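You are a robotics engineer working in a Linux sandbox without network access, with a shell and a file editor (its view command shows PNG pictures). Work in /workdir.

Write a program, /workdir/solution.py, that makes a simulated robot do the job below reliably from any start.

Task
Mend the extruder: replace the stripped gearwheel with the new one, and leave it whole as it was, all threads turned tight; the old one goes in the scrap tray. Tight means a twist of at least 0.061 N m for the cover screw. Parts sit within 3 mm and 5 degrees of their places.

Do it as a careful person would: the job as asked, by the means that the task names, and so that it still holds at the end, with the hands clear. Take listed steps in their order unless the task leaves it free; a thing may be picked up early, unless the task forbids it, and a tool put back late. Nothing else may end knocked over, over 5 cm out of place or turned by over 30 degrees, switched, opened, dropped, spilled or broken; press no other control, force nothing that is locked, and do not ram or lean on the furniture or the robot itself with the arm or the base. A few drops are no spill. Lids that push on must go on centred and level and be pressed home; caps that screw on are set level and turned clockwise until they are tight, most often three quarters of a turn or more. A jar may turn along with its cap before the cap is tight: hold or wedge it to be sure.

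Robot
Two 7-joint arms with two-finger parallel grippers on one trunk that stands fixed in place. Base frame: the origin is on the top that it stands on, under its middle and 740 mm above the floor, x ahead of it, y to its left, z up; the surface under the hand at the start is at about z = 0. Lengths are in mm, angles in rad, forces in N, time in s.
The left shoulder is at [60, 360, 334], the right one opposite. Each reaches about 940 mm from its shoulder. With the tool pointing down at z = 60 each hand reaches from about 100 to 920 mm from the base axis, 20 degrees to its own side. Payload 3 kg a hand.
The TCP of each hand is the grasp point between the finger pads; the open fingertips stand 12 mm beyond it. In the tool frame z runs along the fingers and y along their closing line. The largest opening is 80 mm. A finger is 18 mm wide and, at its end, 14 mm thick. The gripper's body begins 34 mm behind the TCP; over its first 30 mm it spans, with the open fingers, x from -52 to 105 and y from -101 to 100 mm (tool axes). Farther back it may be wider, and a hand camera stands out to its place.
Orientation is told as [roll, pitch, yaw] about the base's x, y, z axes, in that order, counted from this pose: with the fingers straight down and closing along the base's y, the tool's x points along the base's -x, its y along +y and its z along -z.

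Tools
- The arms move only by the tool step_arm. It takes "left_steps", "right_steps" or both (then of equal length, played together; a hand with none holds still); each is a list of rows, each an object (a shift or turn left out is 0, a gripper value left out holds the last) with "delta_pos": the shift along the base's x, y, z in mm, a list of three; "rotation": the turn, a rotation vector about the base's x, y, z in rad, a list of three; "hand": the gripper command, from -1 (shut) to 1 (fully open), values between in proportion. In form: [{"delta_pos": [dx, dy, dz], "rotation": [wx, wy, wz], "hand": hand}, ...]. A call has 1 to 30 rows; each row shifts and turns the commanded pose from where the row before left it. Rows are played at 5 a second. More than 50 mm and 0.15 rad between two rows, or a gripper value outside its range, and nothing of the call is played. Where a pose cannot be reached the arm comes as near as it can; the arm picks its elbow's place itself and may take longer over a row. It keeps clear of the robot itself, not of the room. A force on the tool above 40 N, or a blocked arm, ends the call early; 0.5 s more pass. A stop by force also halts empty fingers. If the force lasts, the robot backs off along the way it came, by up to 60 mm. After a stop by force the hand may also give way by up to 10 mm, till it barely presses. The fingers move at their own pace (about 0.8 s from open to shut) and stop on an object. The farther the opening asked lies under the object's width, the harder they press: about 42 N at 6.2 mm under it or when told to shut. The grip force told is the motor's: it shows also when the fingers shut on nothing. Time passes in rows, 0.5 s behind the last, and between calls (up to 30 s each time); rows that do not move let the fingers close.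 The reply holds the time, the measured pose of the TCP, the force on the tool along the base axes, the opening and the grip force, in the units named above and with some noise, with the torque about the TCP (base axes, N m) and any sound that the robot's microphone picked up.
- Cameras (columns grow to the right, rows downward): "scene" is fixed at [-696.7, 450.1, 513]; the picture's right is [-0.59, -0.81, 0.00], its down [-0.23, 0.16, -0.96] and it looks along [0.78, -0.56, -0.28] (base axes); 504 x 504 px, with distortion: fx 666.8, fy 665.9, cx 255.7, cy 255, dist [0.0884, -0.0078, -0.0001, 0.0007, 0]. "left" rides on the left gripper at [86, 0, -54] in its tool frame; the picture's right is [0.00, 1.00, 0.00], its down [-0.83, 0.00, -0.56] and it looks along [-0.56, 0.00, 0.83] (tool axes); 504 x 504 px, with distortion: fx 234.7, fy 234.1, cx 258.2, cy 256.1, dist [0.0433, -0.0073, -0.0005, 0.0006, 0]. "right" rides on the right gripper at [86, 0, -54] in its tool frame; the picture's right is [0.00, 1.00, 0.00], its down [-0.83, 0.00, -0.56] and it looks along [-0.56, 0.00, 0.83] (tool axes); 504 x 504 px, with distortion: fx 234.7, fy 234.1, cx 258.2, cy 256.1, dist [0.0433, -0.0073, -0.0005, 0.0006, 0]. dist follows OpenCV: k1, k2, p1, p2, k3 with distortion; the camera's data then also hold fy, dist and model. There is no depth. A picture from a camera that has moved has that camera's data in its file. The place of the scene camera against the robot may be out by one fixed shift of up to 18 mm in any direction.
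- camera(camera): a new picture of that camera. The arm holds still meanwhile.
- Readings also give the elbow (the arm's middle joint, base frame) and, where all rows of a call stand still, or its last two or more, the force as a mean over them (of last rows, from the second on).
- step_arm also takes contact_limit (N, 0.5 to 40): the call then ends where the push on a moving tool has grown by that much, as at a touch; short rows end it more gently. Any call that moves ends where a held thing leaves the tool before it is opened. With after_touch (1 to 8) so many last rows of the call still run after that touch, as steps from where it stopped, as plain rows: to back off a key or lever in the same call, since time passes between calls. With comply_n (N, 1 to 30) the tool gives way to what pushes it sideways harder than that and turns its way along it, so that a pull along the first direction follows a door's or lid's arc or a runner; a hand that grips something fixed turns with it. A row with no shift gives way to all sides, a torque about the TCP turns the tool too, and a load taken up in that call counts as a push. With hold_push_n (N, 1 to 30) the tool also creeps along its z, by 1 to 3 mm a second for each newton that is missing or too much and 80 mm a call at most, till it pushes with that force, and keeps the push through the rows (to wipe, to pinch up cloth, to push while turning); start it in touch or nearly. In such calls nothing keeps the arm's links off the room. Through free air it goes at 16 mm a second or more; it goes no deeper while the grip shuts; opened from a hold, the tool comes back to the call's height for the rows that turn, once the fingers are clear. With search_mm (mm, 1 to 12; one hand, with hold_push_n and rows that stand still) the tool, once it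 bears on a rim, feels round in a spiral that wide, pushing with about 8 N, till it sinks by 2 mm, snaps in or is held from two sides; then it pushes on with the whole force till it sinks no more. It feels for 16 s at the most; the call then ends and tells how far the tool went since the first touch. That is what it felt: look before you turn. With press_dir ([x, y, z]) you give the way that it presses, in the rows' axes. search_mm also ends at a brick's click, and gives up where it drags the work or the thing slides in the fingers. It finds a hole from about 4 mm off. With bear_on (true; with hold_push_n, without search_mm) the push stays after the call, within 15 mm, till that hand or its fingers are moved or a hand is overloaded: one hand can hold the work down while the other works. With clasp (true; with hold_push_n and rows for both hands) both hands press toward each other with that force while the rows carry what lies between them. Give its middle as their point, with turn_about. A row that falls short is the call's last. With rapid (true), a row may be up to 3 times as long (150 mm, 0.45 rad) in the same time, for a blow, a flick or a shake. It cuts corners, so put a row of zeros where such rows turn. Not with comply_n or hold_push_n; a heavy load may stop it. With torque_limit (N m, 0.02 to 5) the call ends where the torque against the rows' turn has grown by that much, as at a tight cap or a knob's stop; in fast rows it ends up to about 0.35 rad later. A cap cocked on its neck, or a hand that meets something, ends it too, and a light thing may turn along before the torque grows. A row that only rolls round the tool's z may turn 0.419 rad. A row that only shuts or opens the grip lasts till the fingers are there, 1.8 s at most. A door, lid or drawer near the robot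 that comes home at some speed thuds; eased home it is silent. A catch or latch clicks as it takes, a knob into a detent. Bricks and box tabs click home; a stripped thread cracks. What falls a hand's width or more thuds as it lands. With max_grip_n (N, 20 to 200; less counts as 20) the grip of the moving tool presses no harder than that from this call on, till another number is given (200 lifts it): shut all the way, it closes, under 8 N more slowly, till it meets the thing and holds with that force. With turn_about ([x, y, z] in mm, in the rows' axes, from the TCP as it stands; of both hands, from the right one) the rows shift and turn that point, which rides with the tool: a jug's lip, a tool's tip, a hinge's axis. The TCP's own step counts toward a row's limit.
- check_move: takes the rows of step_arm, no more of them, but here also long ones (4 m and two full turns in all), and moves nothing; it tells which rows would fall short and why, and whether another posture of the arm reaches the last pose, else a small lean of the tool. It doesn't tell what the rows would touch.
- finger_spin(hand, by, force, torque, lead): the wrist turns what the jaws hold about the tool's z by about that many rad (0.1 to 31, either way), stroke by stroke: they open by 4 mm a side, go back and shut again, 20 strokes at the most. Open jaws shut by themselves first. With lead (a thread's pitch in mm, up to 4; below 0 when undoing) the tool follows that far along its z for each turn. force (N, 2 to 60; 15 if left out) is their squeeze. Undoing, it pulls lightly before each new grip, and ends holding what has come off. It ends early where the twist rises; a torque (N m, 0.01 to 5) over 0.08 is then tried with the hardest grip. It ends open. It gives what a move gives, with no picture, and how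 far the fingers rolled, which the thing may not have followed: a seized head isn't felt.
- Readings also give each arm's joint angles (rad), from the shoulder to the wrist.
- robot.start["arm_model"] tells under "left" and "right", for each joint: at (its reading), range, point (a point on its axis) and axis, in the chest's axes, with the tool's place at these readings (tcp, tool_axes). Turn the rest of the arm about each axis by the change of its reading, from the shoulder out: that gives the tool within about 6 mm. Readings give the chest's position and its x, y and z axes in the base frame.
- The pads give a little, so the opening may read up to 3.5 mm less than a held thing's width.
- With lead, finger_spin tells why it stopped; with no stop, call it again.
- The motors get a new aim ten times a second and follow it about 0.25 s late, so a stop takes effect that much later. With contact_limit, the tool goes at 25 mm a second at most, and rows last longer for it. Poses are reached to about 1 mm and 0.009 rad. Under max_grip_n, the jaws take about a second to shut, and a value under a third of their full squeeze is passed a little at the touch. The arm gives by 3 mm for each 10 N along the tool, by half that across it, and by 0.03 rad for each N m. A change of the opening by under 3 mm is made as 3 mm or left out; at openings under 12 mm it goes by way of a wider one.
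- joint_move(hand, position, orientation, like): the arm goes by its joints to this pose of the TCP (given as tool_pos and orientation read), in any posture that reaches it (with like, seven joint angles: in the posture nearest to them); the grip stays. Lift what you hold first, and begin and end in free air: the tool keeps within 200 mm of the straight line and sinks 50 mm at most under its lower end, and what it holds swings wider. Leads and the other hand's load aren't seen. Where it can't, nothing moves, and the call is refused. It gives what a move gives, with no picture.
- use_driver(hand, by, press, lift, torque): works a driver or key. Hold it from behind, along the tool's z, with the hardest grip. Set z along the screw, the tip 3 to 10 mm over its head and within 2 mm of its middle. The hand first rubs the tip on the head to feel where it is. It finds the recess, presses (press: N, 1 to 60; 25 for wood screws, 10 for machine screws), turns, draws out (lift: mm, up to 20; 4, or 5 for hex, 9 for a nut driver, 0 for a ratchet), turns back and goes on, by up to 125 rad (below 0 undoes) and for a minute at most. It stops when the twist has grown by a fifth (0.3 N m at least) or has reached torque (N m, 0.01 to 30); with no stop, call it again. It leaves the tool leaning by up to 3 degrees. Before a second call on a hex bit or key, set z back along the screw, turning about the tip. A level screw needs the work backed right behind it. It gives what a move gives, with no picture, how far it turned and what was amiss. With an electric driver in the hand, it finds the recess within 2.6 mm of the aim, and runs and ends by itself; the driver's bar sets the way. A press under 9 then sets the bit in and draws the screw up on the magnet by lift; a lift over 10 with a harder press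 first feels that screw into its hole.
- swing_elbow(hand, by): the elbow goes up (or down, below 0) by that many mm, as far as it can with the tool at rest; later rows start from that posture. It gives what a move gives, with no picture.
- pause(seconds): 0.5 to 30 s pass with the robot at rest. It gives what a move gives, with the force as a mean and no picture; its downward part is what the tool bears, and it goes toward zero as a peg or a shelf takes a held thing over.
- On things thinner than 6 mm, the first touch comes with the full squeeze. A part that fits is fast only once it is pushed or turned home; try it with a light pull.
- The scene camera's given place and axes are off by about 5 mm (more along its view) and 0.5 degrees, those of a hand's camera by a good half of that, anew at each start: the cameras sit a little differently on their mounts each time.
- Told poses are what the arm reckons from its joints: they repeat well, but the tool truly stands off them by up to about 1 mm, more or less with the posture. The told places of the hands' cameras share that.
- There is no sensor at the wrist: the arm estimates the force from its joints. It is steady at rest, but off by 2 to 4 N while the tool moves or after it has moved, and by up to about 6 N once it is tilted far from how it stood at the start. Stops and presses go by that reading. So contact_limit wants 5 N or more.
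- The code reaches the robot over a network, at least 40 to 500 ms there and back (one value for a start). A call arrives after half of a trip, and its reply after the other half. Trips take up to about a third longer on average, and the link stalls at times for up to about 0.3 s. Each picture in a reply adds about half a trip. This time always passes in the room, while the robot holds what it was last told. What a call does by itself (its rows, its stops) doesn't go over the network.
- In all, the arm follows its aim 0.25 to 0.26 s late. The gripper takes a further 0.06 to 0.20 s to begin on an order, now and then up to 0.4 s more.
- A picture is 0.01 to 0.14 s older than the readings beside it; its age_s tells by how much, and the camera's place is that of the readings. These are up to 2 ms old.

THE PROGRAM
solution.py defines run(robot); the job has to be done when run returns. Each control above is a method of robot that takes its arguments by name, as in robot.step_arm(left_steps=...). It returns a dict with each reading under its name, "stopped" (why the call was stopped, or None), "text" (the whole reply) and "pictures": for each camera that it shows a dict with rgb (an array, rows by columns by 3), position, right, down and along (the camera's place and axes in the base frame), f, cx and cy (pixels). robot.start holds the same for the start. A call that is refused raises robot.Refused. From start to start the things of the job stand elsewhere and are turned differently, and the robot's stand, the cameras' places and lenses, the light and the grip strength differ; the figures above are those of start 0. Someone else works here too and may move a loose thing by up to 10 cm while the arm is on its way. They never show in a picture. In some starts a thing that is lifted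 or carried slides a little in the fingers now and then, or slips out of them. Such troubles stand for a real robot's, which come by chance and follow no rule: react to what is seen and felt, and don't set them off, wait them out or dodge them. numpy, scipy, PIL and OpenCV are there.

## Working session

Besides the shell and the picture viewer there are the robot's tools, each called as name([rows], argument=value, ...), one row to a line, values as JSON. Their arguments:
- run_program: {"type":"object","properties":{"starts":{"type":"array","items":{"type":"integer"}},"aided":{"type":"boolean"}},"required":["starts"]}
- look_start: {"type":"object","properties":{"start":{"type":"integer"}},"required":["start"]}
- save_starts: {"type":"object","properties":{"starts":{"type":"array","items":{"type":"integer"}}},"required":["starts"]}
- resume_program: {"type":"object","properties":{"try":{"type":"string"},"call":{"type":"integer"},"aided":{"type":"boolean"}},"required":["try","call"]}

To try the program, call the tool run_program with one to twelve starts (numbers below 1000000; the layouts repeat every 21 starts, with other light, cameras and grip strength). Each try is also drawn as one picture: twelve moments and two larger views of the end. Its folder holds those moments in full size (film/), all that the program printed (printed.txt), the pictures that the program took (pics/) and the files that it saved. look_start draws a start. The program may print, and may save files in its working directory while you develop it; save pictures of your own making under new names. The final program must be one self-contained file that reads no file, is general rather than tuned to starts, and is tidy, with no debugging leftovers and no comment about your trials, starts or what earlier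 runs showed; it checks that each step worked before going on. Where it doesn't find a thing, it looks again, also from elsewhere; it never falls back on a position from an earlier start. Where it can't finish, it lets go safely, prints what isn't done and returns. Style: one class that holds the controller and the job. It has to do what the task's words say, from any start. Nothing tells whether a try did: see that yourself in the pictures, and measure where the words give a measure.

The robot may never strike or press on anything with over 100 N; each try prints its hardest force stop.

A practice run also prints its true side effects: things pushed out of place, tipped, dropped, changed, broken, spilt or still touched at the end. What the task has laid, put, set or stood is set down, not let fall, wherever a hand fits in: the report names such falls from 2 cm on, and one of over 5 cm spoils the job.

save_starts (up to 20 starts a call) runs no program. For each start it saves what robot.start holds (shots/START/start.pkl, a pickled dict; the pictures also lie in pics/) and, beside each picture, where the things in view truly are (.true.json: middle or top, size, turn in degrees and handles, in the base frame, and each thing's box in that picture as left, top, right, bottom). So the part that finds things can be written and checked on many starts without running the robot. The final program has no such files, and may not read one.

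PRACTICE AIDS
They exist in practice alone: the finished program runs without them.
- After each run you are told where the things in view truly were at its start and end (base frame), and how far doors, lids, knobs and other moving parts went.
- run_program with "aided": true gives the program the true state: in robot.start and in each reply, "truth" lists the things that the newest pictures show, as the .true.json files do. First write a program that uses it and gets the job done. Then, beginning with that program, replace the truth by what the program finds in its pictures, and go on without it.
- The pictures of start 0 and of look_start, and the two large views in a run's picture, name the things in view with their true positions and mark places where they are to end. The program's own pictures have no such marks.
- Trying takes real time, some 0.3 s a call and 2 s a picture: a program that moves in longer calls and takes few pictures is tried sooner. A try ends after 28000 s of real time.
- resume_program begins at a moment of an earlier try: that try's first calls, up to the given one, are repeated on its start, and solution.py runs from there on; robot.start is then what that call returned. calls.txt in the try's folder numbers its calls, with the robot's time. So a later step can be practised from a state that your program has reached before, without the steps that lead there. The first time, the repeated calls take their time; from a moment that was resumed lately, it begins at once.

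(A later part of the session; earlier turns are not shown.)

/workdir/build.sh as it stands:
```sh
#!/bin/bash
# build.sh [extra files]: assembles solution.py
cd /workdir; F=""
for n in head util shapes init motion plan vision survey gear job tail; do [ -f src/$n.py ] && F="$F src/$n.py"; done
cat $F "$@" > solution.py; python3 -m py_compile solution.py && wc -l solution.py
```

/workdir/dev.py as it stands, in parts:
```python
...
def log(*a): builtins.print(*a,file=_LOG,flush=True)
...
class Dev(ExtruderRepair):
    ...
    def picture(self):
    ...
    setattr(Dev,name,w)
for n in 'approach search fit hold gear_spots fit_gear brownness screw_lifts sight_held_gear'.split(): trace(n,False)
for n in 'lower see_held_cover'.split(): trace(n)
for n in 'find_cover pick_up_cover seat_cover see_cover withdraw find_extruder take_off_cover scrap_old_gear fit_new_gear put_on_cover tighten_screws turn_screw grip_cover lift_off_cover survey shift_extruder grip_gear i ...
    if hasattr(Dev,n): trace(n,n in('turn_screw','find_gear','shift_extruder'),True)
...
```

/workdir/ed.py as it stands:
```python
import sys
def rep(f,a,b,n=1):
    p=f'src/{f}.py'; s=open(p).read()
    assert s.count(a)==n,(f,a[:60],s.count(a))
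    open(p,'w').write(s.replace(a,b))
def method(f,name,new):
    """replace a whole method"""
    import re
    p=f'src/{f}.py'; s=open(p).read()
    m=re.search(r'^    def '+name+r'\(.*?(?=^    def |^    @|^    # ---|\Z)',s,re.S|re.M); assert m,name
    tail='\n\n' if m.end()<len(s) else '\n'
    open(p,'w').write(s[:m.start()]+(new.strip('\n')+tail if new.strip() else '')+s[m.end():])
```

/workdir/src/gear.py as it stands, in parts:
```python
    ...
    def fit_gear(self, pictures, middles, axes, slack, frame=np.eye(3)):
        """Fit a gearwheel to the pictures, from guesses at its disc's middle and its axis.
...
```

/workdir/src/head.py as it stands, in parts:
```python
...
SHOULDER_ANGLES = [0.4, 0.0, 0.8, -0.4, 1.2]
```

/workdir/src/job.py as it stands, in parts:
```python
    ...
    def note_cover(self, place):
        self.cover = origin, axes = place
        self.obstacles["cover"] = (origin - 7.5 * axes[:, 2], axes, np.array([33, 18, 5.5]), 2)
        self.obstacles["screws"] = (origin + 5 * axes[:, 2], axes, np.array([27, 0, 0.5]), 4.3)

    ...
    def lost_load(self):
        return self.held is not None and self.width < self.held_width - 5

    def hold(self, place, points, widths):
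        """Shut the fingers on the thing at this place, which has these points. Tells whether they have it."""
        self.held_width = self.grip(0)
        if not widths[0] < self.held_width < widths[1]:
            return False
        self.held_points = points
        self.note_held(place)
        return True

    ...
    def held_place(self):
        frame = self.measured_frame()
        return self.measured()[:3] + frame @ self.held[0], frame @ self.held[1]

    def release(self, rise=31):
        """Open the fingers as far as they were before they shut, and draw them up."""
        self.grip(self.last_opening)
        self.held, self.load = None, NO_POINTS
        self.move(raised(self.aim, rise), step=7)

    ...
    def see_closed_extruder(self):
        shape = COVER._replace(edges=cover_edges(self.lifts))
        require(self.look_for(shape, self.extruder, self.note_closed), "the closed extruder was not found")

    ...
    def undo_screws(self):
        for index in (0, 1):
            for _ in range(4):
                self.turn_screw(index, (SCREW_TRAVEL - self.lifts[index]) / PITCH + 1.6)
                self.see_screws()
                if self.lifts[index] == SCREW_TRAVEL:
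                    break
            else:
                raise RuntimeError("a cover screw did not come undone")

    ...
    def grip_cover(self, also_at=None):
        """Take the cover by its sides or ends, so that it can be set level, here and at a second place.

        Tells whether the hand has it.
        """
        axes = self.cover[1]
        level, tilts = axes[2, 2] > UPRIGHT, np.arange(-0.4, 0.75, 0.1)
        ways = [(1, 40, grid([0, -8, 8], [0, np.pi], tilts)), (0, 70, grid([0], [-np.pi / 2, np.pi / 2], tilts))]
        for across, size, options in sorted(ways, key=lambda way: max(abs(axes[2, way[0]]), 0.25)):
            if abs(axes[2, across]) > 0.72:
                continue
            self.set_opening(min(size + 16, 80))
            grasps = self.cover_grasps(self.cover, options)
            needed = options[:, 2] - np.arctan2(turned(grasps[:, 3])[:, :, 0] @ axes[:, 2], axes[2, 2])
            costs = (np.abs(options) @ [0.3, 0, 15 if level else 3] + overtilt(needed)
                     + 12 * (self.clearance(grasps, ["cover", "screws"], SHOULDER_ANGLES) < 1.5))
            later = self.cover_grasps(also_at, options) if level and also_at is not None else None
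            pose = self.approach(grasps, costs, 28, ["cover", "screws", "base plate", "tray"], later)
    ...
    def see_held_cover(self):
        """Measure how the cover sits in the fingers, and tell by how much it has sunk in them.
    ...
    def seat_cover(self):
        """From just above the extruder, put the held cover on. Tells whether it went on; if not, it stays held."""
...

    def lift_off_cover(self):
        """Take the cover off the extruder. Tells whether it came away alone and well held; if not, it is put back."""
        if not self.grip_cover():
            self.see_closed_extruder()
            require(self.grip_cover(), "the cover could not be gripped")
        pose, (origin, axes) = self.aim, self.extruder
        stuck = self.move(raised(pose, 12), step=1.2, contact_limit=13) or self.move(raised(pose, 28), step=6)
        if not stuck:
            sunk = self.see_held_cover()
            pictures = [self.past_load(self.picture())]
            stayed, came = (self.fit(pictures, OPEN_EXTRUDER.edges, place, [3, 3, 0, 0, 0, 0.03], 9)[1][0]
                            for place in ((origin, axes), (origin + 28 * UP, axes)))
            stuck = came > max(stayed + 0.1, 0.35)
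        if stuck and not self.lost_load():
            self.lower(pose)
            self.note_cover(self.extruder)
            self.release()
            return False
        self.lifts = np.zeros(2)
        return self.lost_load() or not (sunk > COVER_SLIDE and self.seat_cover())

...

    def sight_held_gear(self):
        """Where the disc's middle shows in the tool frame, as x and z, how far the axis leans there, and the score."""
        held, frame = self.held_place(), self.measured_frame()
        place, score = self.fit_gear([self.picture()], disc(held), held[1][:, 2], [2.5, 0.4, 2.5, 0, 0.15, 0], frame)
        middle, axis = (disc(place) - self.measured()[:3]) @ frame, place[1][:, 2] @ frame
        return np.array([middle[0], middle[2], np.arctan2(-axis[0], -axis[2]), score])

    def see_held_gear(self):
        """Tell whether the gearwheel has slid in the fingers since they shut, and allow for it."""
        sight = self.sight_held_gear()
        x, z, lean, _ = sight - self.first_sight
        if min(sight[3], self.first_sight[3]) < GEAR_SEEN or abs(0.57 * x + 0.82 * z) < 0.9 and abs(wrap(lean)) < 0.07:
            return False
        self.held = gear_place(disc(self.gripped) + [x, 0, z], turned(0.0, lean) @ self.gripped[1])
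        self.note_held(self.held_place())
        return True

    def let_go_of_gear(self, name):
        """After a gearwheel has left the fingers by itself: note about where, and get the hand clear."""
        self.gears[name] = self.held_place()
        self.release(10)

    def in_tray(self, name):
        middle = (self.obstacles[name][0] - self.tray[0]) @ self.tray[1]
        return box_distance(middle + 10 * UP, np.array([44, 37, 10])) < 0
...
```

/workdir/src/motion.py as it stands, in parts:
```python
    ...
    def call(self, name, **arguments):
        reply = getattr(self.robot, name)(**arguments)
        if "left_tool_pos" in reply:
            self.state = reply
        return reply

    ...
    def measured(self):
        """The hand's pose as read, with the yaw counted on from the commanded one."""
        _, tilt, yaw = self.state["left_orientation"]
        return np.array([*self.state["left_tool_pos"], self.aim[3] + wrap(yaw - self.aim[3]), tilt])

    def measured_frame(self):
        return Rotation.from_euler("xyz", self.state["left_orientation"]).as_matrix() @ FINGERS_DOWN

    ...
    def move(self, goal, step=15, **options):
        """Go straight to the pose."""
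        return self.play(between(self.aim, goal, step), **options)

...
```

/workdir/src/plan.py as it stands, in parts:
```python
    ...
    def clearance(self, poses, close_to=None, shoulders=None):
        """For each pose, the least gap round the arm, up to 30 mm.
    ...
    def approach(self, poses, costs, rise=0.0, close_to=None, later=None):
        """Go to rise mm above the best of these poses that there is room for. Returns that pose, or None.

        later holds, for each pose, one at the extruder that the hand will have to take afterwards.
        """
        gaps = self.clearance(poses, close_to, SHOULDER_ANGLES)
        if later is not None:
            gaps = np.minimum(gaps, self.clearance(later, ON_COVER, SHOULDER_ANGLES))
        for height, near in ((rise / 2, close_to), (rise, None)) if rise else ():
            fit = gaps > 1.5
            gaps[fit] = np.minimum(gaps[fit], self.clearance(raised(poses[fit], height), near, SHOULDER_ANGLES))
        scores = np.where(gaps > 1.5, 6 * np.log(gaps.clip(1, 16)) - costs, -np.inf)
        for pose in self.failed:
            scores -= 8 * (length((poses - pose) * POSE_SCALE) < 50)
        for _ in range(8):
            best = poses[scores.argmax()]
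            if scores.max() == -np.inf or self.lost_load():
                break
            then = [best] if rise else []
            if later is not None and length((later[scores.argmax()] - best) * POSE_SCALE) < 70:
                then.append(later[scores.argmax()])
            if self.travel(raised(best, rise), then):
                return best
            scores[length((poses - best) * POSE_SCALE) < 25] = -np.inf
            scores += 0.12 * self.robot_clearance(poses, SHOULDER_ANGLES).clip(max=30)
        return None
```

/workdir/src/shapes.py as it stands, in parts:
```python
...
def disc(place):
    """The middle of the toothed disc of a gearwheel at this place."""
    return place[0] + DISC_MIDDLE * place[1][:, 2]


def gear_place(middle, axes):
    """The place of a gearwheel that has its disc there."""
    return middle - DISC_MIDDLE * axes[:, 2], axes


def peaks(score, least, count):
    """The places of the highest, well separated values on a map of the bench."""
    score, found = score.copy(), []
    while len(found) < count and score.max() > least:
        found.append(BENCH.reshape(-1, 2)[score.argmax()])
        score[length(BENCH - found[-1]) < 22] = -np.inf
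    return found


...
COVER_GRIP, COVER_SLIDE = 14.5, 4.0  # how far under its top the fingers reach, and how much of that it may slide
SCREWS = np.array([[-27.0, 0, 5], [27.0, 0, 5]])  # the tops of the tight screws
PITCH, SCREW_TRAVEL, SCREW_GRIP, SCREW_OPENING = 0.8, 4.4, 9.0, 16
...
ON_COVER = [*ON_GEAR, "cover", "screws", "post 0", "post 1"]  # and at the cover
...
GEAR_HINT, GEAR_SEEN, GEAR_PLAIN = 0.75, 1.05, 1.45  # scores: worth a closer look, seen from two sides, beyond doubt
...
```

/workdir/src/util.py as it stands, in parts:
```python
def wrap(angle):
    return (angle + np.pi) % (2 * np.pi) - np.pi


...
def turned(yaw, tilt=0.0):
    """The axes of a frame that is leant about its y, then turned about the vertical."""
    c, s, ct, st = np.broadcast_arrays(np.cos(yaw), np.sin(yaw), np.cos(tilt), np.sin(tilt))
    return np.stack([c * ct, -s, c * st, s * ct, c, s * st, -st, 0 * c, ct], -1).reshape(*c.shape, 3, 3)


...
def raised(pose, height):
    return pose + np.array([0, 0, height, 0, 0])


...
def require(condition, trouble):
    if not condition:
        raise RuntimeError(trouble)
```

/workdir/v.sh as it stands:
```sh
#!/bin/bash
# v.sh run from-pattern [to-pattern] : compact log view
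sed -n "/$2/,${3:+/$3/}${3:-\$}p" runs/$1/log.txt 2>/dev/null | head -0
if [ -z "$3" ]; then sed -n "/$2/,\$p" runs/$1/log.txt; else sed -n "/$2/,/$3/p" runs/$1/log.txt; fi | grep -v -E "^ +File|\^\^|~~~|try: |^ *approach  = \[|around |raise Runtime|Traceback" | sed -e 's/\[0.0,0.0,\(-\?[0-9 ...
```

```bash
cd /workdir; cp -r src old/src_041; cat > e24.py <<'E'
from ed import *
method('job','lift_off_cover','''
    def lift_off_cover(self):
        """Take the cover off the extruder. Tells whether it came away alone and well held; if not, it is put back."""
        if not self.grip_cover():
            self.see_closed_extruder()
            require(self.grip_cover(), "the cover could not be gripped")
        pose, self.by_ends = self.aim, self.width > 55
        stuck = self.move(raised(pose, 12), step=1.2, contact_limit=13) or self.move(raised(pose, 28), step=6)
        if self.lost_load():
            self.lifts = np.zeros(2)
            return True
        if stuck or self.call("pause", seconds=0.5)["left_contact_force"][2] < -HEAVY:
            self.move(pose, step=2, contact_limit=20)
            self.note_cover(self.extruder)
            self.release()
            return False
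        self.lifts = np.zeros(2)
        return not (self.see_held_cover() > COVER_SLIDE and self.seat_cover())
''')
rep('shapes','''SCREWS = np.array(''','''HEAVY = 5.0  # N: a load that tells that the extruder still hangs on the cover
SCREWS = np.array(''')
rep('job','/ PITCH + 1.6)','/ PITCH + 2.4)')
rep('job','''        for across, size, options in sorted(ways, key=lambda way: max(abs(axes[2, way[0]]), 0.25)):
''','''        ways.sort(key=lambda way: (max(abs(axes[2, way[0]]), 0.25), way[0] == self.by_ends))
        for across, size, options in ways:
''')
rep('init','''        self.lifts = np.zeros(2)''','''        self.by_ends = False  # whether the cover came off by its ends rather than by its sides
        self.lifts = np.zeros(2)''')
rep('plan','''        if later is not None:
            gaps = np.minimum(gaps, self.clearance(later, ON_COVER, SHOULDER_ANGLES))
''','''        for height in (0, rise) if later is not None else ():
            gaps = np.minimum(gaps, self.clearance(raised(later, height), ON_COVER, SHOULDER_ANGLES))
''')
method('job','sight_held_gear','''
    def sight_held_gear(self):
        """How the gearwheel shows in the fingers, as told by gear_sitting, or None if it does not show well."""
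        held, frame = self.held_place(), self.measured_frame()
        place, score = self.fit_gear([self.picture()], disc(held), held[1][:, 2], [2.5, 0.4, 2.5, 0, 0.15, 0], frame)
        return gear_sitting(self.in_hand(place)) if score > GEAR_SEEN else None
''')
method('job','see_held_gear','''
    def see_held_gear(self):
        """Tell whether the gearwheel has slid in the fingers since they shut, and allow for it.

        A slide is believed only if it shows both against the grip as it was meant and as it was first seen.
        """
        sight = self.sight_held_gear()
        if sight is None or self.first_sight is None:
            return False
        changes = sight - [gear_sitting(self.gripped), self.first_sight]
        sizes = np.maximum(np.abs(changes[:, :2] @ [0.57, 0.82]) / 0.9, np.abs(wrap(changes[:, 2])) / 0.07)
        slid = sizes.min() > 1
        x, z, lean = changes[sizes.argmin()] * slid
        self.held = gear_place(disc(self.gripped) + [x, 0, z], turned(0.0, lean) @ self.gripped[1])
        self.note_held(self.held_place())
        return slid
''')
method('job','note_held','''
    def in_hand(self, place):
        """A place, told in the tool frame."""
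        frame = self.measured_frame()
        return (place[0] - self.measured()[:3]) @ frame, frame.T @ place[1]

    def note_held(self, place):
        self.held = self.in_hand(place)
        self.load = self.held_points @ self.held[1].T + self.held[0]
''')
rep('shapes','''def peaks(score''','''def gear_sitting(held):
    """How a gearwheel at this place in the tool frame sits between the pads: its disc's x and z, and its lean."""
    return np.array([*disc(held)[::2], np.arctan2(-held[1][0, 2], -held[1][2, 2])])


def peaks(score''')
E
python3 e24.py; grep -n "pause" src/*.py; ./build.sh dev.py; python3 -c "import solution"; awk 'length>120' src/*.py
```

```text
src/job.py:461:        if stuck or self.call("pause", seconds=0.5)["left_contact_force"][2] < -HEAVY:
1770 solution.py
```

```bash
cd /workdir; cat > e25.py <<'E'
from ed import *
method('job','lift_off_cover','''
    def lift_off_cover(self):
        """Take the cover off the extruder. Tells whether it came away alone and well held; if not, it is put back."""
        if not self.grip_cover():
            self.see_closed_extruder()
            require(self.grip_cover(), "the cover could not be gripped")
        pose, self.across = self.aim, int(self.width < 55)
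        stuck = (self.move(raised(pose, 12), step=1.2, contact_limit=13) or self.move(raised(pose, 28), step=6)
                 or self.call("pause", seconds=0.5)["left_contact_force"][2] < -HEAVY)
        if stuck and not self.lost_load():
            self.move(pose, step=2, contact_limit=20)
            self.note_cover(self.extruder)
            self.release()
            return False
        self.lifts = np.zeros(2)
        sunk = self.see_held_cover()
        return self.lost_load() or not (sunk > COVER_SLIDE and self.seat_cover())
''')
rep('job','way[0] == self.by_ends','way[0] != self.across')
rep('init','''        self.by_ends = False  # whether the cover came off by its ends rather than by its sides
''','''        self.across = 1  # the cover's axis along which the fingers closed to take it off
''')
E
python3 e25.py; cat > x3.py <<'E'

# harness: first undo leaves screw 0 in its thread
_ts=Dev.turn_screw
_state={'n':0}
def ts(self,index,turns):
    if turns>0 and index==0 and _state['n']==0:
        _state['n']=1; turns=5.6; log('DROP short undo')
    return _ts(self,index,turns)
Dev.turn_screw=ts
_ss=Dev.see_screws
def ss(self):
    _ss(self)
    if _state['n'] in (1,2): self.lifts[0]=SCREW_TRAVEL; _state['n']+=1
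Dev.see_screws=ss
E
./build.sh dev.py x3.py; python3 -c "import solution"; awk 'length>120' src/*.py
```

```text
1783 solution.py
```

run_program(starts=[108,107,85,92], aided=true)

```text
start 108: the program ran to its end; ended at 778 s after 408 calls; force stops 0; side effects: none; picture: runs/042_start108/film.png
truly, at the start (base frame, mm): gearwheel middle [39.0, -180.0, 16.0], turned 84.0 degrees; extruder cover middle [203.0, -155.0, 70.0], turned -90.0 degrees; cover screw middle [203.0, -128.0, 75.0], turned -90.0 degrees; cover screw middle [203.0, -182.0, 75.0], turned -90.0 degrees; stripped gearwheel middle [203.0, -160.0, 62.0], turned -90.0 degrees; scrap top [198.0, -5.0, 4.0], turned -90.0 degrees; mailer leaflet middle [504.0, -710.0, 133.0], turned -90.0 degrees; red hex driver middle [265.0, -379.0, 78.0], turned -85.0 degrees; extruder leaflet middle [450.0, -171.0, 133.0], turned -87.0 degrees; light switch rocker middle [684.0, -700.0, 453.0], turned to 7.0 degrees (shut -7.0, open 7.0); brown mailer left lid wing middle [226.0, -602.0, 2.0], turned to 0.0 degrees (shut 90.0, open 0.0); brown mailer tuck flap middle [310.0, -710.0, 2.0], turned to -0.0 degrees (shut 90.0, open 0.0); brown mailer lid middle [225.0, -710.0, 2.0], turned to -0.0 degrees (shut 90.0, open 0.0); tool stand middle [227.0, -336.0, 23.0], turned -85.0 degrees; brown mailer back wall middle [136.0, -710.0, 2.0], turned to -0.0 degrees (shut 90.0, open 0.0); brown mailer right lid wing middle [226.0, -818.0, 2.0], turned to 0.0 degrees (shut 90.0, open 0.0)
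truly, at the end (base frame, mm): gearwheel middle [202.0, -160.0, 62.0], turned 50.0 degrees; extruder cover middle [202.0, -155.0, 70.0], turned -90.0 degrees; cover screw middle [202.0, -128.0, 75.0], turned -99.0 degrees; cover screw middle [202.0, -182.0, 75.0], turned 84.0 degrees; stripped gearwheel middle [198.0, -5.0, 20.0], turned -67.0 degrees; scrap top [198.0, -5.0, 4.0], turned -90.0 degrees; extruder body middle [202.0, -155.0, 37.0], turned -90.0 degrees; scrap tray middle [198.0, -5.0, 13.0], turned -90.0 degrees; extruder leaflet middle [450.0, -171.0, 133.0], turned -87.0 degrees; fan grille middle [208.0, 155.0, 16.0], turned -90.0 degrees; red hex driver middle [265.0, -379.0, 78.0], turned -85.0 degrees; brown mailer right inner wall middle [45.0, -902.0, 2.0], turned to 0.0 degrees (shut 90.0, open 0.0); brown mailer right wall top middle [45.0, -870.0, 2.0], turned to 0.0 degrees (shut 90.0, open 0.0); blue pulley middle [175.0, -918.0, 10.0], turned -90.0 degrees; tool stand middle [227.0, -336.0, 23.0], turned -85.0 degrees; brown mailer right outer wall middle [45.0, -837.0, 2.0], turned to 0.0 degrees (shut 90.0, open 0.0)
truly, parts that move: light switch rocker turns from -7 (shut) to 7 (open) degrees: 7 at the start, 7 to 7 on the way, 7 at the end; brown mailer left lid wing turns from 90 (shut) to 0 (open) degrees: 0 at the start, 0 to 0 on the way, 0 at the end; brown mailer tuck flap turns from 90 (shut) to 0 (open) degrees: -0 at the start, -0 to -0 on the way, -0 at the end; brown mailer lid turns from 90 (shut) to 0 (open) degrees: -0 at the start, -0 to -0 on the way, -0 at the end; brown mailer back wall turns from 90 (shut) to 0 (open) degrees: -0 at the start, -0 to -0 on the way, -0 at the end; brown mailer right lid wing turns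 from 90 (shut) to 0 (open) degrees: 0 at the start, 0 to 0 on the way, 0 at the end; brown mailer left inner wall turns from 90 (shut) to 0 (open) degrees: 0 at the start, 0 to 0 on the way, 0 at the end; brown mailer left wall top turns from 90 (shut) to 0 (open) degrees: 0 at the start, 0 to 0 on the way, 0 at the end

start 107: the program ran to its end; ended at 924 s after 611 calls; force stops 0; side effects: none; picture: runs/042_start107/film.png
truly, at the start (base frame, mm): gearwheel middle [339.0, -247.0, 16.0], turned 176.0 degrees; extruder cover middle [253.0, -405.0, 70.0], turned -90.0 degrees; cover screw middle [253.0, -378.0, 75.0], turned -90.0 degrees; cover screw middle [253.0, -432.0, 75.0], turned -90.0 degrees; stripped gearwheel middle [253.0, -410.0, 62.0], turned -90.0 degrees; scrap top [248.0, -255.0, 4.0], turned -90.0 degrees; extruder leaflet middle [475.0, -424.0, 133.0], turned -92.0 degrees; extruder body middle [253.0, -405.0, 37.0], turned -90.0 degrees; red hex driver middle [204.0, -612.0, 78.0], turned -70.0 degrees; print head leaflet middle [532.0, 135.0, 133.0], turned -90.0 degrees; blue hex driver middle [363.0, -110.0, 83.0], turned -90.0 degrees; scrap tray middle [248.0, -255.0, 13.0], turned -90.0 degrees; tool stand middle [157.0, -580.0, 23.0], turned -70.0 degrees; purple knob middle [225.0, -751.0, 10.0], turned -75.0 degrees
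truly, at the end (base frame, mm): gearwheel middle [254.0, -411.0, 62.0], turned 108.0 degrees; extruder cover middle [254.0, -406.0, 70.0], turned -90.0 degrees; cover screw middle [254.0, -379.0, 75.0], turned -134.0 degrees; cover screw middle [254.0, -433.0, 75.0], turned -18.0 degrees; stripped gearwheel middle [248.0, -256.0, 20.0], turned 115.0 degrees; scrap top [248.0, -255.0, 4.0], turned -90.0 degrees; blue hex driver middle [363.0, -110.0, 83.0], turned -90.0 degrees; fan grille middle [258.0, -95.0, 16.0], turned -90.0 degrees; front cowl middle [345.0, 5.0, 15.0], turned -90.0 degrees; print head jig middle [308.0, 135.0, 33.0], turned -90.0 degrees; scrap tray middle [248.0, -255.0, 13.0], turned -90.0 degrees; print head board middle [308.0, 135.0, 26.0], turned -90.0 degrees; print head leaflet middle [532.0, 135.0, 133.0], turned -90.0 degrees; hotend clamp middle [250.0, 242.0, 18.0], turned -90.0 degrees; hotend middle [341.0, 275.0, 20.0], turned -90.0 degrees; extruder body middle [254.0, -406.0, 37.0], turned -90.0 degrees
truly, parts that move: brown mailer left inner wall turns from 90 (shut) to 0 (open) degrees: 0 at the start, 0 to 0 on the way, 0 at the end; brown mailer left wall top turns from 90 (shut) to 0 (open) degrees: 0 at the start, 0 to 0 on the way, 0 at the end; brown mailer left back ear turns from 90 (shut) to 0 (open) degrees: 0 at the start, 0 to 0 on the way, 0 at the end

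start 85: the program ran to its end; ended at 718 s after 406 calls; force stops 0; side effects: none; picture: runs/042_start85/film.png
truly, at the start (base frame, mm): gearwheel middle [337.0, -282.0, 16.0], turned -37.0 degrees; extruder cover middle [253.0, -155.0, 70.0], turned -90.0 degrees; cover screw middle [253.0, -128.0, 75.0], turned -90.0 degrees; cover screw middle [253.0, -182.0, 75.0], turned -90.0 degrees; stripped gearwheel middle [253.0, -160.0, 62.0], turned -90.0 degrees; scrap top [248.0, -5.0, 4.0], turned -90.0 degrees; extruder leaflet middle [476.0, -183.0, 133.0], turned -88.0 degrees; red hex driver middle [237.0, -366.0, 78.0], turned -105.0 degrees; blue hex driver middle [363.0, 140.0, 83.0], turned -90.0 degrees; purple knob middle [225.0, -501.0, 10.0], turned -75.0 degrees; brown mailer left lid wing middle [276.0, -602.0, 2.0], turned to 0.0 degrees (shut 90.0, open 0.0); tool stand middle [217.0, -313.0, 23.0], turned -105.0 degrees; mailer leaflet middle [554.0, -710.0, 133.0], turned -90.0 degrees; extruder body middle [253.0, -155.0, 37.0], turned -90.0 degrees; brown mailer left back ear middle [184.0, -588.0, 2.0], turned to 0.0 degrees (shut 90.0, open 0.0); scrap tray middle [248.0, -5.0, 13.0], turned -90.0 degrees
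truly, at the end (base frame, mm): gearwheel middle [253.0, -159.0, 62.0], turned -110.0 degrees; extruder cover middle [253.0, -155.0, 70.0], turned -90.0 degrees; cover screw middle [253.0, -128.0, 75.0], turned -97.0 degrees; cover screw middle [253.0, -182.0, 75.0], turned 146.0 degrees; stripped gearwheel middle [248.0, -5.0, 20.0], turned 115.0 degrees; scrap top [248.0, -5.0, 4.0], turned -90.0 degrees; extruder body middle [253.0, -155.0, 37.0], turned -90.0 degrees; scrap tray middle [248.0, -5.0, 13.0], turned -90.0 degrees; extruder leaflet middle [476.0, -183.0, 133.0], turned -88.0 degrees; red hex driver middle [237.0, -366.0, 78.0], turned -105.0 degrees; tool stand middle [217.0, -313.0, 23.0], turned -105.0 degrees; brown mailer right inner wall middle [95.0, -902.0, 2.0], turned to 0.0 degrees (shut 90.0, open 0.0); brown mailer right wall top middle [95.0, -870.0, 2.0], turned to 0.0 degrees (shut 90.0, open 0.0); brown mailer right front ear middle [6.0, -832.0, 2.0], turned to -0.0 degrees (shut 90.0, open 0.0); brown mailer right outer wall middle [95.0, -837.0, 2.0], turned to 0.0 degrees (shut 90.0, open 0.0); blue pulley middle [225.0, -918.0, 10.0], turned -90.0 degrees
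truly, parts that move: brown mailer left lid wing turns from 90 (shut) to 0 (open) degrees: 0 at the start, 0 to 0 on the way, 0 at the end; brown mailer left back ear turns from 90 (shut) to 0 (open) degrees: 0 at the start, 0 to 0 on the way, 0 at the end; brown mailer left inner wall turns from 90 (shut) to 0 (open) degrees: 0 at the start, 0 to 0 on the way, 0 at the end; brown mailer left wall top turns from 90 (shut) to 0 (open) degrees: 0 at the start, 0 to 0 on the way, 0 at the end; brown mailer tuck flap turns from 90 (shut) to 0 (open) degrees: -0 at the start, -0 to -0 on the way, -0 at the end; brown mailer right inner wall turns from 90 (shut) to 0 (open) degrees: 0 at the start, 0 to 0 on the way, 0 at the end; brown mailer right wall top turns from 90 (shut) to 0 (open) degrees: 0 at the start, 0 to 0 on the way, 0 at the end; brown mailer right front ear turns from 90 (shut) to 0 (open) degrees: -0 at the start, -0 to -0 on the way, -0 at the end

start 92: the program ran to its end; ended at 653 s after 371 calls; force stops 0; side effects: none; picture: runs/042_start92/film.png
truly, at the start (base frame, mm): gearwheel middle [319.0, -366.0, 16.0], turned -69.0 degrees; extruder cover middle [253.0, -205.0, 70.0], turned -90.0 degrees; cover screw middle [253.0, -178.0, 75.0], turned -90.0 degrees; cover screw middle [253.0, -232.0, 75.0], turned -90.0 degrees; stripped gearwheel middle [253.0, -210.0, 62.0], turned -90.0 degrees; scrap top [248.0, -55.0, 4.0], turned -90.0 degrees; red hex driver middle [247.0, -417.0, 78.0], turned -77.0 degrees; blue hex driver middle [363.0, 90.0, 83.0], turned -90.0 degrees; extruder leaflet middle [471.0, -216.0, 133.0], turned -89.0 degrees; mailer leaflet middle [554.0, -760.0, 133.0], turned -90.0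 degrees; purple knob middle [225.0, -551.0, 10.0], turned -75.0 degrees; brown mailer left lid wing middle [276.0, -652.0, 2.0], turned to 0.0 degrees (shut 90.0, open 0.0); brown mailer tuck flap middle [360.0, -760.0, 2.0], turned to -0.0 degrees (shut 90.0, open 0.0); tool stand middle [204.0, -380.0, 23.0], turned -77.0 degrees; brown mailer lid middle [275.0, -760.0, 2.0], turned to -0.0 degrees (shut 90.0, open 0.0); print head leaflet middle [532.0, 335.0, 133.0], turned -90.0 degrees
truly, at the end (base frame, mm): gearwheel middle [253.0, -208.0, 62.0], turned -158.0 degrees; extruder cover middle [254.0, -203.0, 70.0], turned -93.0 degrees; cover screw middle [255.0, -176.0, 75.0], turned -105.0 degrees; cover screw middle [252.0, -230.0, 75.0], turned -148.0 degrees; stripped gearwheel middle [249.0, -55.0, 20.0], turned 116.0 degrees; scrap top [248.0, -55.0, 4.0], turned -90.0 degrees; blue hex driver middle [363.0, 90.0, 83.0], turned -90.0 degrees; scrap tray middle [248.0, -55.0, 13.0], turned -90.0 degrees; extruder body middle [254.0, -203.0, 37.0], turned -93.0 degrees; fan grille middle [258.0, 105.0, 16.0], turned -90.0 degrees; extruder leaflet middle [471.0, -216.0, 133.0], turned -89.0 degrees; cowl screw middle [253.0, 179.0, 17.0], turned -90.0 degrees; front cowl middle [345.0, 205.0, 15.0], turned -90.0 degrees; red hex driver middle [247.0, -417.0, 78.0], turned -77.0 degrees; brown mailer right inner wall middle [95.0, -952.0, 2.0], turned to 0.0 degrees (shut 90.0, open 0.0); brown mailer right wall top middle [95.0, -920.0, 2.0], turned to 0.0 degrees (shut 90.0, open 0.0)
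truly, parts that move: brown mailer left lid wing turns from 90 (shut) to 0 (open) degrees: 0 at the start, 0 to 0 on the way, 0 at the end; brown mailer tuck flap turns from 90 (shut) to 0 (open) degrees: -0 at the start, -0 to -0 on the way, -0 at the end; brown mailer lid turns from 90 (shut) to 0 (open) degrees: -0 at the start, -0 to -0 on the way, -0 at the end; brown mailer left inner wall turns from 90 (shut) to 0 (open) degrees: 0 at the start, 0 to 0 on the way, 0 at the end; brown mailer left wall top turns from 90 (shut) to 0 (open) degrees: 0 at the start, 0 to 0 on the way, 0 at the end; brown mailer left outer wall turns from 90 (shut) to 0 (open) degrees: 0 at the start, 0 to 0 on the way, 0 at the end; brown mailer right inner wall turns from 90 (shut) to 0 (open) degrees: 0 at the start, 0 to 0 on the way, 0 at the end; brown mailer right wall top turns from 90 (shut) to 0 (open) degrees: 0 at the start, 0 to 0 on the way, 0 at the end
```

```bash
cd /workdir; python3 dg.py 042 | sed -E 's/ weak[0-9.]+//g; s/(ref )+/ref /g; s/ g[0-9.]+//g' | cut -c1-600
```

```text
042_start107 survey survey shift_extruder gripC approach=None survey 
  take_off_cover@115 DROP short undo ts(0 5.60) ref [4.2,0] ts(1 7.90) ref [3.9,3.8] survey lift_offC gripC ref approach=None set_aside t13.9 
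  scrap_old_gear@424 find grip put_in_tray t24.9 find 
  fit_new_gear@473 find grip insert feel_home t67.2 find 
  put_on_cover@534 pick_upC findC seeC gripC seatC feel_home t82.7 t82.9 t83.0 t78.4 t76.2 
  tighten_screws@584 ts(0 -6.50) [-0.3,4.1] ts(1 -6.50) [-0.3,-0.2] ts(1 -1.00) TQ ts(0 -1.00) TQ [-0.3,-0.2] shift_extruder gripC The extruder is mended. 
  withdraw@920 END 611 924.0
042_start108 survey 
  take_off_cover@42 DROP short undo ts(0 5.60) [4.5,0.5] ts(1 7.28) [4.3,4.7] survey lift_offC gripC set_aside t17.6 
  scrap_old_gear@268 find grip put_in_tray t24.5 find 
  fit_new_gear@324 find grip insert feel_home t74.9 t75.4 t75.6 t68.8 t68.7 find 
  put_on_cover@458 pick_upC findC seeC gripC seatC feel_home t75.8 t75.7 
  tighten_screws@499 ts(0 -6.50) [0.3,4.2] ts(1 -6.50) [0.2,0] ts(1 -1.00) TQ ts(0 -1.25) TQ [0.3,0.3] shift_extruder gripC The extruder is mended. 
  withdraw@775 END 408 777.8
042_start85 survey 
  take_off_cover@38 DROP short undo ts(0 5.60) [4.4,0.5] ts(1 7.28) [4.3,4.6] survey lift_offC gripC set_aside t13.7 
  scrap_old_gear@248 find grip put_in_tray t25.0 find 
  fit_new_gear@298 find grip insert feel_home t67.5 t67.5 find 
  put_on_cover@370 pick_upC findC seeC gripC seatC feel_home t80.4 t76.2 t76.2 
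  tighten_screws@435 ts(0 -6.50) [0.3,4.5] ts(1 -6.50) [0.3,0.1] ts(1 -1.12) TQ ts(0 -1.37) TQ [0.3,0.8] shift_extruder gripC The extruder is mended. 
  withdraw@716 END 406 718.5
042_start92 survey 
  take_off_cover@40 DROP short undo ts(0 5.60) [4.4,0.2] ts(1 7.65) [4.0,4.3] survey lift_offC gripC set_aside t13.8 
  scrap_old_gear@265 find grip put_in_tray t25.2 find 
  fit_new_gear@316 find grip insert feel_home t67.1 t67.1 find 
  put_on_cover@375 pick_upC findC seeC gripC seatC feel_home t75.8 t75.8 
  tighten_screws@412 ts(0 -6.50) [0,4.4] ts(1 -6.50) [0,0] ts(1 -1.00) TQ ts(0 -1.00) TQ [-0.1,-0.1] shift_extruder The extruder is mended. 
  withdraw@650 END 371 653.4
```

```bash
cd /workdir; W=260 ./v.sh 041_start108 '> take_off_cover' '> set_aside' | grep -v "^fit\|approach" | head -50; sed -i 's/turns=5.6/turns=4.6/' x3.py; ./build.sh dev.py x3.py
```

```text
> take_off_cover t=42.4 
> turn_screw t=42.4 (0 7.10)
pic9 t=55.6 [203.2,-126.5,114.0,-4.8,0] w=16.0
lower ([202.71,-127.27,92.3,-4.8,0]) = -0.00 
[6.8 0.02][6.1 0.08][6.1 0.13][6.1 0.05][6.1 0.09][6.1 0.1][6.1 0.08][6.5 -0.02][6.5 0.09] turn_screw = False 
pic10 t=143.0 [201.8,-154.1,137.2,0,-0.2] w=16.3 cov[203,-154,70]y-90t0 scr[203,-127,80]y161t0 scr[203,-181,75]y-90t0 old[203,-159,62]y-90t0 bod[203,-154,37]y-90t0
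screw_lifts = [4.5,0.4] 
> turn_screw t=143.0 (1 6.60)
pic11 t=153.9 [201.8,-180.2,114.4,-4.84,0] w=16.3
lower ([202.72,-180.32,92.7,-4.85,0]) = -0.30 
[6.8 0.08][6.1 0.08][6.1 0.07][6.1 0.07][6.1 0.06][6.1 0.12][6.1 0.08][6.1 0.09] turn_screw = False 
pic12 t=231.7 [200.7,-153.0,137.1,0,-0.2] w=16.3 scr[203,-127,80]y162t0 scr[203,-181,80]y171t0
screw_lifts = [4.4,4.6] 
> survey t=231.7 
pic13 t=234.8 [290.4,-60.1,380.6,0,0.45] w=16.3
pic14 t=237.7 [299.5,-299.8,344.7,0,0.35] w=16.3
pic15 t=244.1 [260.8,-180.3,380.3,-3.1,0.35] w=16.3
gear_spots = ([38.0,-180.0,11.0] [242.0,-284.0,11.0] [60.0,-276.0,11.0] [240.0,-204.0,11.0] [240.0,-102.0,11.0] [498.0,-188.0,11.0] [-18.0,-534.0,11.0]) 
> lift_off_cover t=244.1 
> grip_cover t=244.1 
pic16 t=251.8 [202.1,-153.4,103.5,-1.56,0] w=56.2
lower ([202.98,-153.53,75.8,-1.57,0]) = -0.10 
hold = True 
grip_cover = True 
pic17 t=260.7 [202.9,-153.8,104.0,-1.56,0] w=39.1 cov[203,-154,98]y-89t0 scr[203,-128,104]y162t12 scr[203,-182,104]y171t0 old[203,-155,79]y-89t12 bod[203,-145,56]y-89t12
see_held_cover () = 0.15 
pic18 t=260.7 [202.9,-153.8,104.0,-1.56,0] w=39.1 scr[203,-128,104]y162t13 old[203,-155,79]y-89t13 bod[203,-145,56]y-89t13
lift_off_cover = True 
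> set_aside t=260.7 
1783 solution.py
```

run_program(starts=[93,128], aided=true)

```text
start 93: the program ran to its end; ended at 1106 s after 627 calls; force stops 0; side effects: none; picture: runs/043_start93/film.png
truly, at the start (base frame, mm): gearwheel middle [282.0, -164.0, 16.0], turned -180.0 degrees; extruder cover middle [203.0, -155.0, 70.0], turned -90.0 degrees; cover screw middle [203.0, -128.0, 75.0], turned -90.0 degrees; cover screw middle [203.0, -182.0, 75.0], turned -90.0 degrees; stripped gearwheel middle [203.0, -160.0, 62.0], turned -90.0 degrees; scrap top [198.0, -5.0, 4.0], turned -90.0 degrees; red hex driver middle [229.0, -364.0, 78.0], turned -85.0 degrees; extruder leaflet middle [421.0, -198.0, 133.0], turned -90.0 degrees; mailer leaflet middle [504.0, -710.0, 133.0], turned -90.0 degrees; blue hex driver middle [313.0, 140.0, 83.0], turned -90.0 degrees; brown mailer left lid wing middle [226.0, -602.0, 2.0], turned to 0.0 degrees (shut 90.0, open 0.0); purple knob middle [175.0, -501.0, 10.0], turned -75.0 degrees; brown mailer tuck flap middle [310.0, -710.0, 2.0], turned to -0.0 degrees (shut 90.0, open 0.0); brown mailer left back ear middle [134.0, -588.0, 2.0], turned to 0.0 degrees (shut 90.0, open 0.0); brown mailer lid middle [225.0, -710.0, 2.0], turned to -0.0 degrees (shut 90.0, open 0.0); tool stand middle [192.0, -321.0, 23.0], turned -85.0 degrees
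truly, at the end (base frame, mm): gearwheel middle [203.0, -160.0, 62.0], turned 84.0 degrees; extruder cover middle [203.0, -155.0, 70.0], turned -90.0 degrees; cover screw middle [203.0, -128.0, 75.0], turned -162.0 degrees; cover screw middle [203.0, -182.0, 75.0], turned 2.0 degrees; stripped gearwheel middle [197.0, -5.0, 20.0], turned -77.0 degrees; scrap top [198.0, -5.0, 4.0], turned -90.0 degrees; blue hex driver middle [313.0, 140.0, 83.0], turned -90.0 degrees; extruder body middle [203.0, -155.0, 37.0], turned -90.0 degrees; extruder leaflet middle [421.0, -198.0, 133.0], turned -90.0 degrees; scrap tray middle [198.0, -5.0, 13.0], turned -90.0 degrees; fan grille middle [208.0, 155.0, 16.0], turned -90.0 degrees; red hex driver middle [229.0, -364.0, 78.0], turned -85.0 degrees; brown mailer right inner wall middle [45.0, -902.0, 2.0], turned to 0.0 degrees (shut 90.0, open 0.0); brown mailer right wall top middle [45.0, -870.0, 2.0], turned to 0.0 degrees (shut 90.0, open 0.0); tool stand middle [192.0, -321.0, 23.0], turned -85.0 degrees; blue pulley middle [175.0, -918.0, 10.0], turned -90.0 degrees
truly, parts that move: brown mailer left lid wing turns from 90 (shut) to 0 (open) degrees: 0 at the start, 0 to 0 on the way, 0 at the end; brown mailer tuck flap turns from 90 (shut) to 0 (open) degrees: -0 at the start, -0 to -0 on the way, -0 at the end; brown mailer left back ear turns from 90 (shut) to 0 (open) degrees: 0 at the start, 0 to 0 on the way, 0 at the end; brown mailer lid turns from 90 (shut) to 0 (open) degrees: -0 at the start, -0 to -0 on the way, -0 at the end; light switch rocker turns from -7 (shut) to 7 (open) degrees: 7 at the start, 7 to 7 on the way, 7 at the end; brown mailer left inner wall turns from 90 (shut) to 0 (open) degrees: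 0 at the start, 0 to 0 on the way, 0 at the end; brown mailer left wall top turns from 90 (shut) to 0 (open) degrees: 0 at the start, 0 to 0 on the way, 0 at the end; brown mailer left outer wall turns from 90 (shut) to 0 (open) degrees: 0 at the start, 0 to 0 on the way, 0 at the end

start 128: the program ran to its end; ended at 1057 s after 687 calls; force stops 0; side effects: none; picture: runs/043_start128/film.png
truly, at the start (base frame, mm): gearwheel middle [339.0, -247.0, 16.0], turned 176.0 degrees; extruder cover middle [253.0, -405.0, 70.0], turned -90.0 degrees; cover screw middle [253.0, -378.0, 75.0], turned -90.0 degrees; cover screw middle [253.0, -432.0, 75.0], turned -90.0 degrees; stripped gearwheel middle [253.0, -410.0, 62.0], turned -90.0 degrees; blue hex driver middle [363.0, -110.0, 83.0], turned -90.0 degrees; print head leaflet middle [532.0, 135.0, 133.0], turned -90.0 degrees; red hex driver middle [204.0, -612.0, 78.0], turned -70.0 degrees; brown mailer left inner wall middle [95.0, -768.0, 2.0], turned to 0.0 degrees (shut 90.0, open 0.0); brown mailer left wall top middle [95.0, -800.0, 2.0], turned to 0.0 degrees (shut 90.0, open 0.0); brown mailer left outer wall middle [95.0, -832.0, 2.0], turned to 0.0 degrees (shut 90.0, open 0.0); brown mailer left front ear middle [6.0, -838.0, 2.0], turned to -0.0 degrees (shut 90.0, open 0.0); brown mailer left back ear middle [185.0, -838.0, 2.0], turned to 0.0 degrees (shut 90.0, open 0.0); purple knob middle [225.0, -751.0, 10.0], turned -75.0 degrees; front cowl middle [345.0, 5.0, 15.0], turned -90.0 degrees; brown mailer middle [95.0, -960.0, 2.0], turned -90.0 degrees
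truly, at the end (base frame, mm): gearwheel middle [253.0, -409.0, 62.0], turned 114.0 degrees; extruder cover middle [253.0, -405.0, 70.0], turned -90.0 degrees; cover screw middle [253.0, -377.0, 75.0], turned 113.0 degrees; cover screw middle [253.0, -431.0, 75.0], turned -110.0 degrees; stripped gearwheel middle [248.0, -247.0, 20.0], turned -82.0 degrees; scrap top [248.0, -246.0, 4.0], turned -91.0 degrees; blue hex driver middle [363.0, -110.0, 83.0], turned -90.0 degrees; fan grille middle [258.0, -95.0, 16.0], turned -90.0 degrees; front cowl middle [345.0, 5.0, 15.0], turned -90.0 degrees; scrap tray middle [248.0, -246.0, 13.0], turned -91.0 degrees; print head jig middle [308.0, 135.0, 33.0], turned -90.0 degrees; print head board middle [308.0, 135.0, 26.0], turned -90.0 degrees; print head leaflet middle [532.0, 135.0, 133.0], turned -90.0 degrees; hotend middle [341.0, 275.0, 20.0], turned -90.0 degrees; extruder body middle [253.0, -404.0, 37.0], turned -90.0 degrees; extruder leaflet middle [475.0, -424.0, 133.0], turned -92.0 degrees
truly, parts that move: brown mailer left inner wall turns from 90 (shut) to 0 (open) degrees: 0 at the start, 0 to 0 on the way, 0 at the end; brown mailer left wall top turns from 90 (shut) to 0 (open) degrees: 0 at the start, 0 to 0 on the way, 0 at the end; brown mailer left outer wall turns from 90 (shut) to 0 (open) degrees: 0 at the start, 0 to 0 on the way, 0 at the end; brown mailer left front ear turns from 90 (shut) to 0 (open) degrees: -0 at the start, -0 to -0 on the way, -0 at the end; brown mailer left back ear turns from 90 (shut) to 0 (open) degrees: 0 at the start, 0 to 0 on the way, 0 at the end
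```

```bash
cd /workdir; python3 dg.py 043 | sed -E 's/ weak[0-9.]+//g; s/(ref )+/ref /g; s/ g[0-9.]+//g' | cut -c1-700; W=230 ./v.sh 043_start93 '> lift_off_cover' '> set_aside' | grep -v "^fit\|approach" | head -40
```

```text
043_start128 survey survey shift_extruder gripC approach=None survey 
  take_off_cover@118 DROP short undo ts(0 4.60) ref [3.0,0] ts(1 7.90) [4.0,5.0] survey lift_offC gripC approach=None t93.0 lift_off_cover=False ts(0 2.40) {'left hand out of reach, approached as far as the arm can': "row 1 (row 1: the arm would m} [3.1,4.2] ts(0 4.03) ref [3.9,4.0] ts(1 2.40) ref [4.0,4.4] survey lift_offC gripC set_aside t14.0 
  scrap_old_gear@549 find grip put_in_tray ref t24.6 find 
  fit_new_gear@596 find grip insert feel_home t72.6 t73.3 t73.1 find 
  put_on_cover@669 pick_upC findC seeC gripC seatC feel_home t75.9 t75.9 
  tighten_screws@707 ts(0 -6.50) [-0.3,4.1] ts(1 -6.50) ref [-0.1,-0.2] ts(1 -1.00) ref TQ ts(0 -1.00) TQ [-0.1,-0.4] shift_extruder gripC The extruder is mended. 
  withdraw@1053 END 687 1056.6
043_start93 survey 
  take_off_cover@40 DROP short undo ts(0 4.60) [3.6,0.4] ts(1 7.40) [4.0,4.5] survey lift_offC gripC lift_off_cover=False ts(0 2.40) [4.6,4.9] ts(1 2.40) [4.6,4.8] survey lift_offC gripC t91.2 lift_off_cover=False ts(0 2.40) survey [4.5,4.6] ts(1 2.40) [4.3,4.5] survey lift_offC gripC lift_off_cover=False ts(0 2.40) [4.3,4.6] ts(1 2.40) [4.5,4.6] survey lift_offC gripC set_aside t13.9 
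  scrap_old_gear@603 find grip put_in_tray t24.4 find 
  fit_new_gear@691 find grip insert feel_home t75.5 t69.0 t69.0 find 
  put_on_cover@769 survey pick_upC findC seeC gripC seatC feel_home t77.0 t77.1 
  tighten_screws@850 ts(0 -6.50) [0.1,4.4] ts(1 -6.50) [0.2,0] ts(1 -1.00) TQ ts(0 -1.25) TQ [0.4,0.6] shift_extruder gripC The extruder is mended. 
  withdraw@1103 END 627 1105.7
> lift_off_cover t=217.4 
> grip_cover t=217.4 
pic16 t=224.1 [202.8,-153.8,104.2,-1.55,0] w=56.1
lower ([202.62,-154.3,75.8,-1.57,0]) = -0.00 
hold = True 
grip_cover = True 
lift_off_cover = False 
> turn_screw t=241.3 (0 2.40)
pic17 t=249.2 [201.8,-127.3,114.2,-4.8,0] w=16.2 cov[203,-152,70]y-90t0 scr[203,-125,79]y131t0 scr[203,-179,80]y107t0 old[203,-156,62]y-90t0 bod[203,-152,37]y-90t0
lower ([202.37,-124.75,96.7,-4.8,0]) = 0.10 
[6.3 -0.11][6.3 -0.02][6.3 0.01] turn_screw = False 
pic18 t=279.8 [201.2,-151.6,136.9,0,-0.2] w=16.2 cov[202,-151,70]y-90t0 scr[203,-124,80]y-78t0 scr[203,-178,80]y107t0 old[202,-156,62]y-90t0 bod[202,-151,37]y-90t0
screw_lifts = [4.6,4.9] 
> turn_screw t=279.8 (1 2.40)
pic19 t=290.3 [201.8,-178.8,114.6,-4.85,0] w=16.2
lower ([201.93,-178.23,96.7,-4.85,0]) = -0.00 
[6.3 0.19][6.3 0.04][6.3 0.11] turn_screw = False 
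pic20 t=320.6 [199.7,-151.1,137.0,0,-0.2] w=16.2 cov[202,-151,70]y-88t0 scr[201,-124,80]y-77t0 scr[203,-178,80]y102t0 old[202,-156,62]y-89t0 bod[202,-151,37]y-88t0
screw_lifts = [4.6,4.8] 
> survey t=320.6 
pic21 t=323.5 [290.3,-60.0,380.4,0,0.45] w=16.2
pic22 t=326.8 [299.7,-300.3,344.4,0,0.35] w=16.2
pic23 t=333.0 [259.9,-180.3,380.7,-3.1,0.35] w=16.2
gear_spots = ([282.0,-164.0,11.0] [240.0,-202.0,11.0] [60.0,-278.0,11.0] [236.0,-98.0,11.0] [208.0,-272.0,11.0] [516.0,-222.0,11.0] [190.0,-442.0,11.0]) 
> lift_off_cover t=333.0 
> grip_cover t=333.0 
pic24 t=340.2 [201.3,-151.1,103.7,-1.54,0] w=56.1
lower ([201.29,-151.41,75.8,-1.55,0]) = -0.30 
hold = True 
grip_cover = True 
! t=353.4 step_arm {'stopped': "stopped in row 13 (left hand): touch"} [202.0, -156.6, 91.2] [0.4, -0.3, -6.8]
lift_off_cover = False 
> turn_screw t=356.1 (0 2.40)
pic25 t=363.5 [200.7,-129.2,113.5,-4.79,-0.01] w=16.2 cov[202,-167,70]y-88t0 scr[201,-141,80]y-69t0 scr[203,-194,80]y102t0 old[202,-172,62]y-86t0 bod[202,-167,37]y-88t0
lower ([200.34,-122.84,96.7,-4.8,0]) = -0.70 
turn_screw = False 
pic26 t=374.1 [203.0,-153.4,137.2,-3.2,-0.21] w=15.9
pic27 t=376.3 [179.4,-150.0,132.5,-3.2,0.19] w=15.9
> survey t=376.3 
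pic28 t=382.7 [289.7,-61.4,380.2,0,0.43] w=15.9
```

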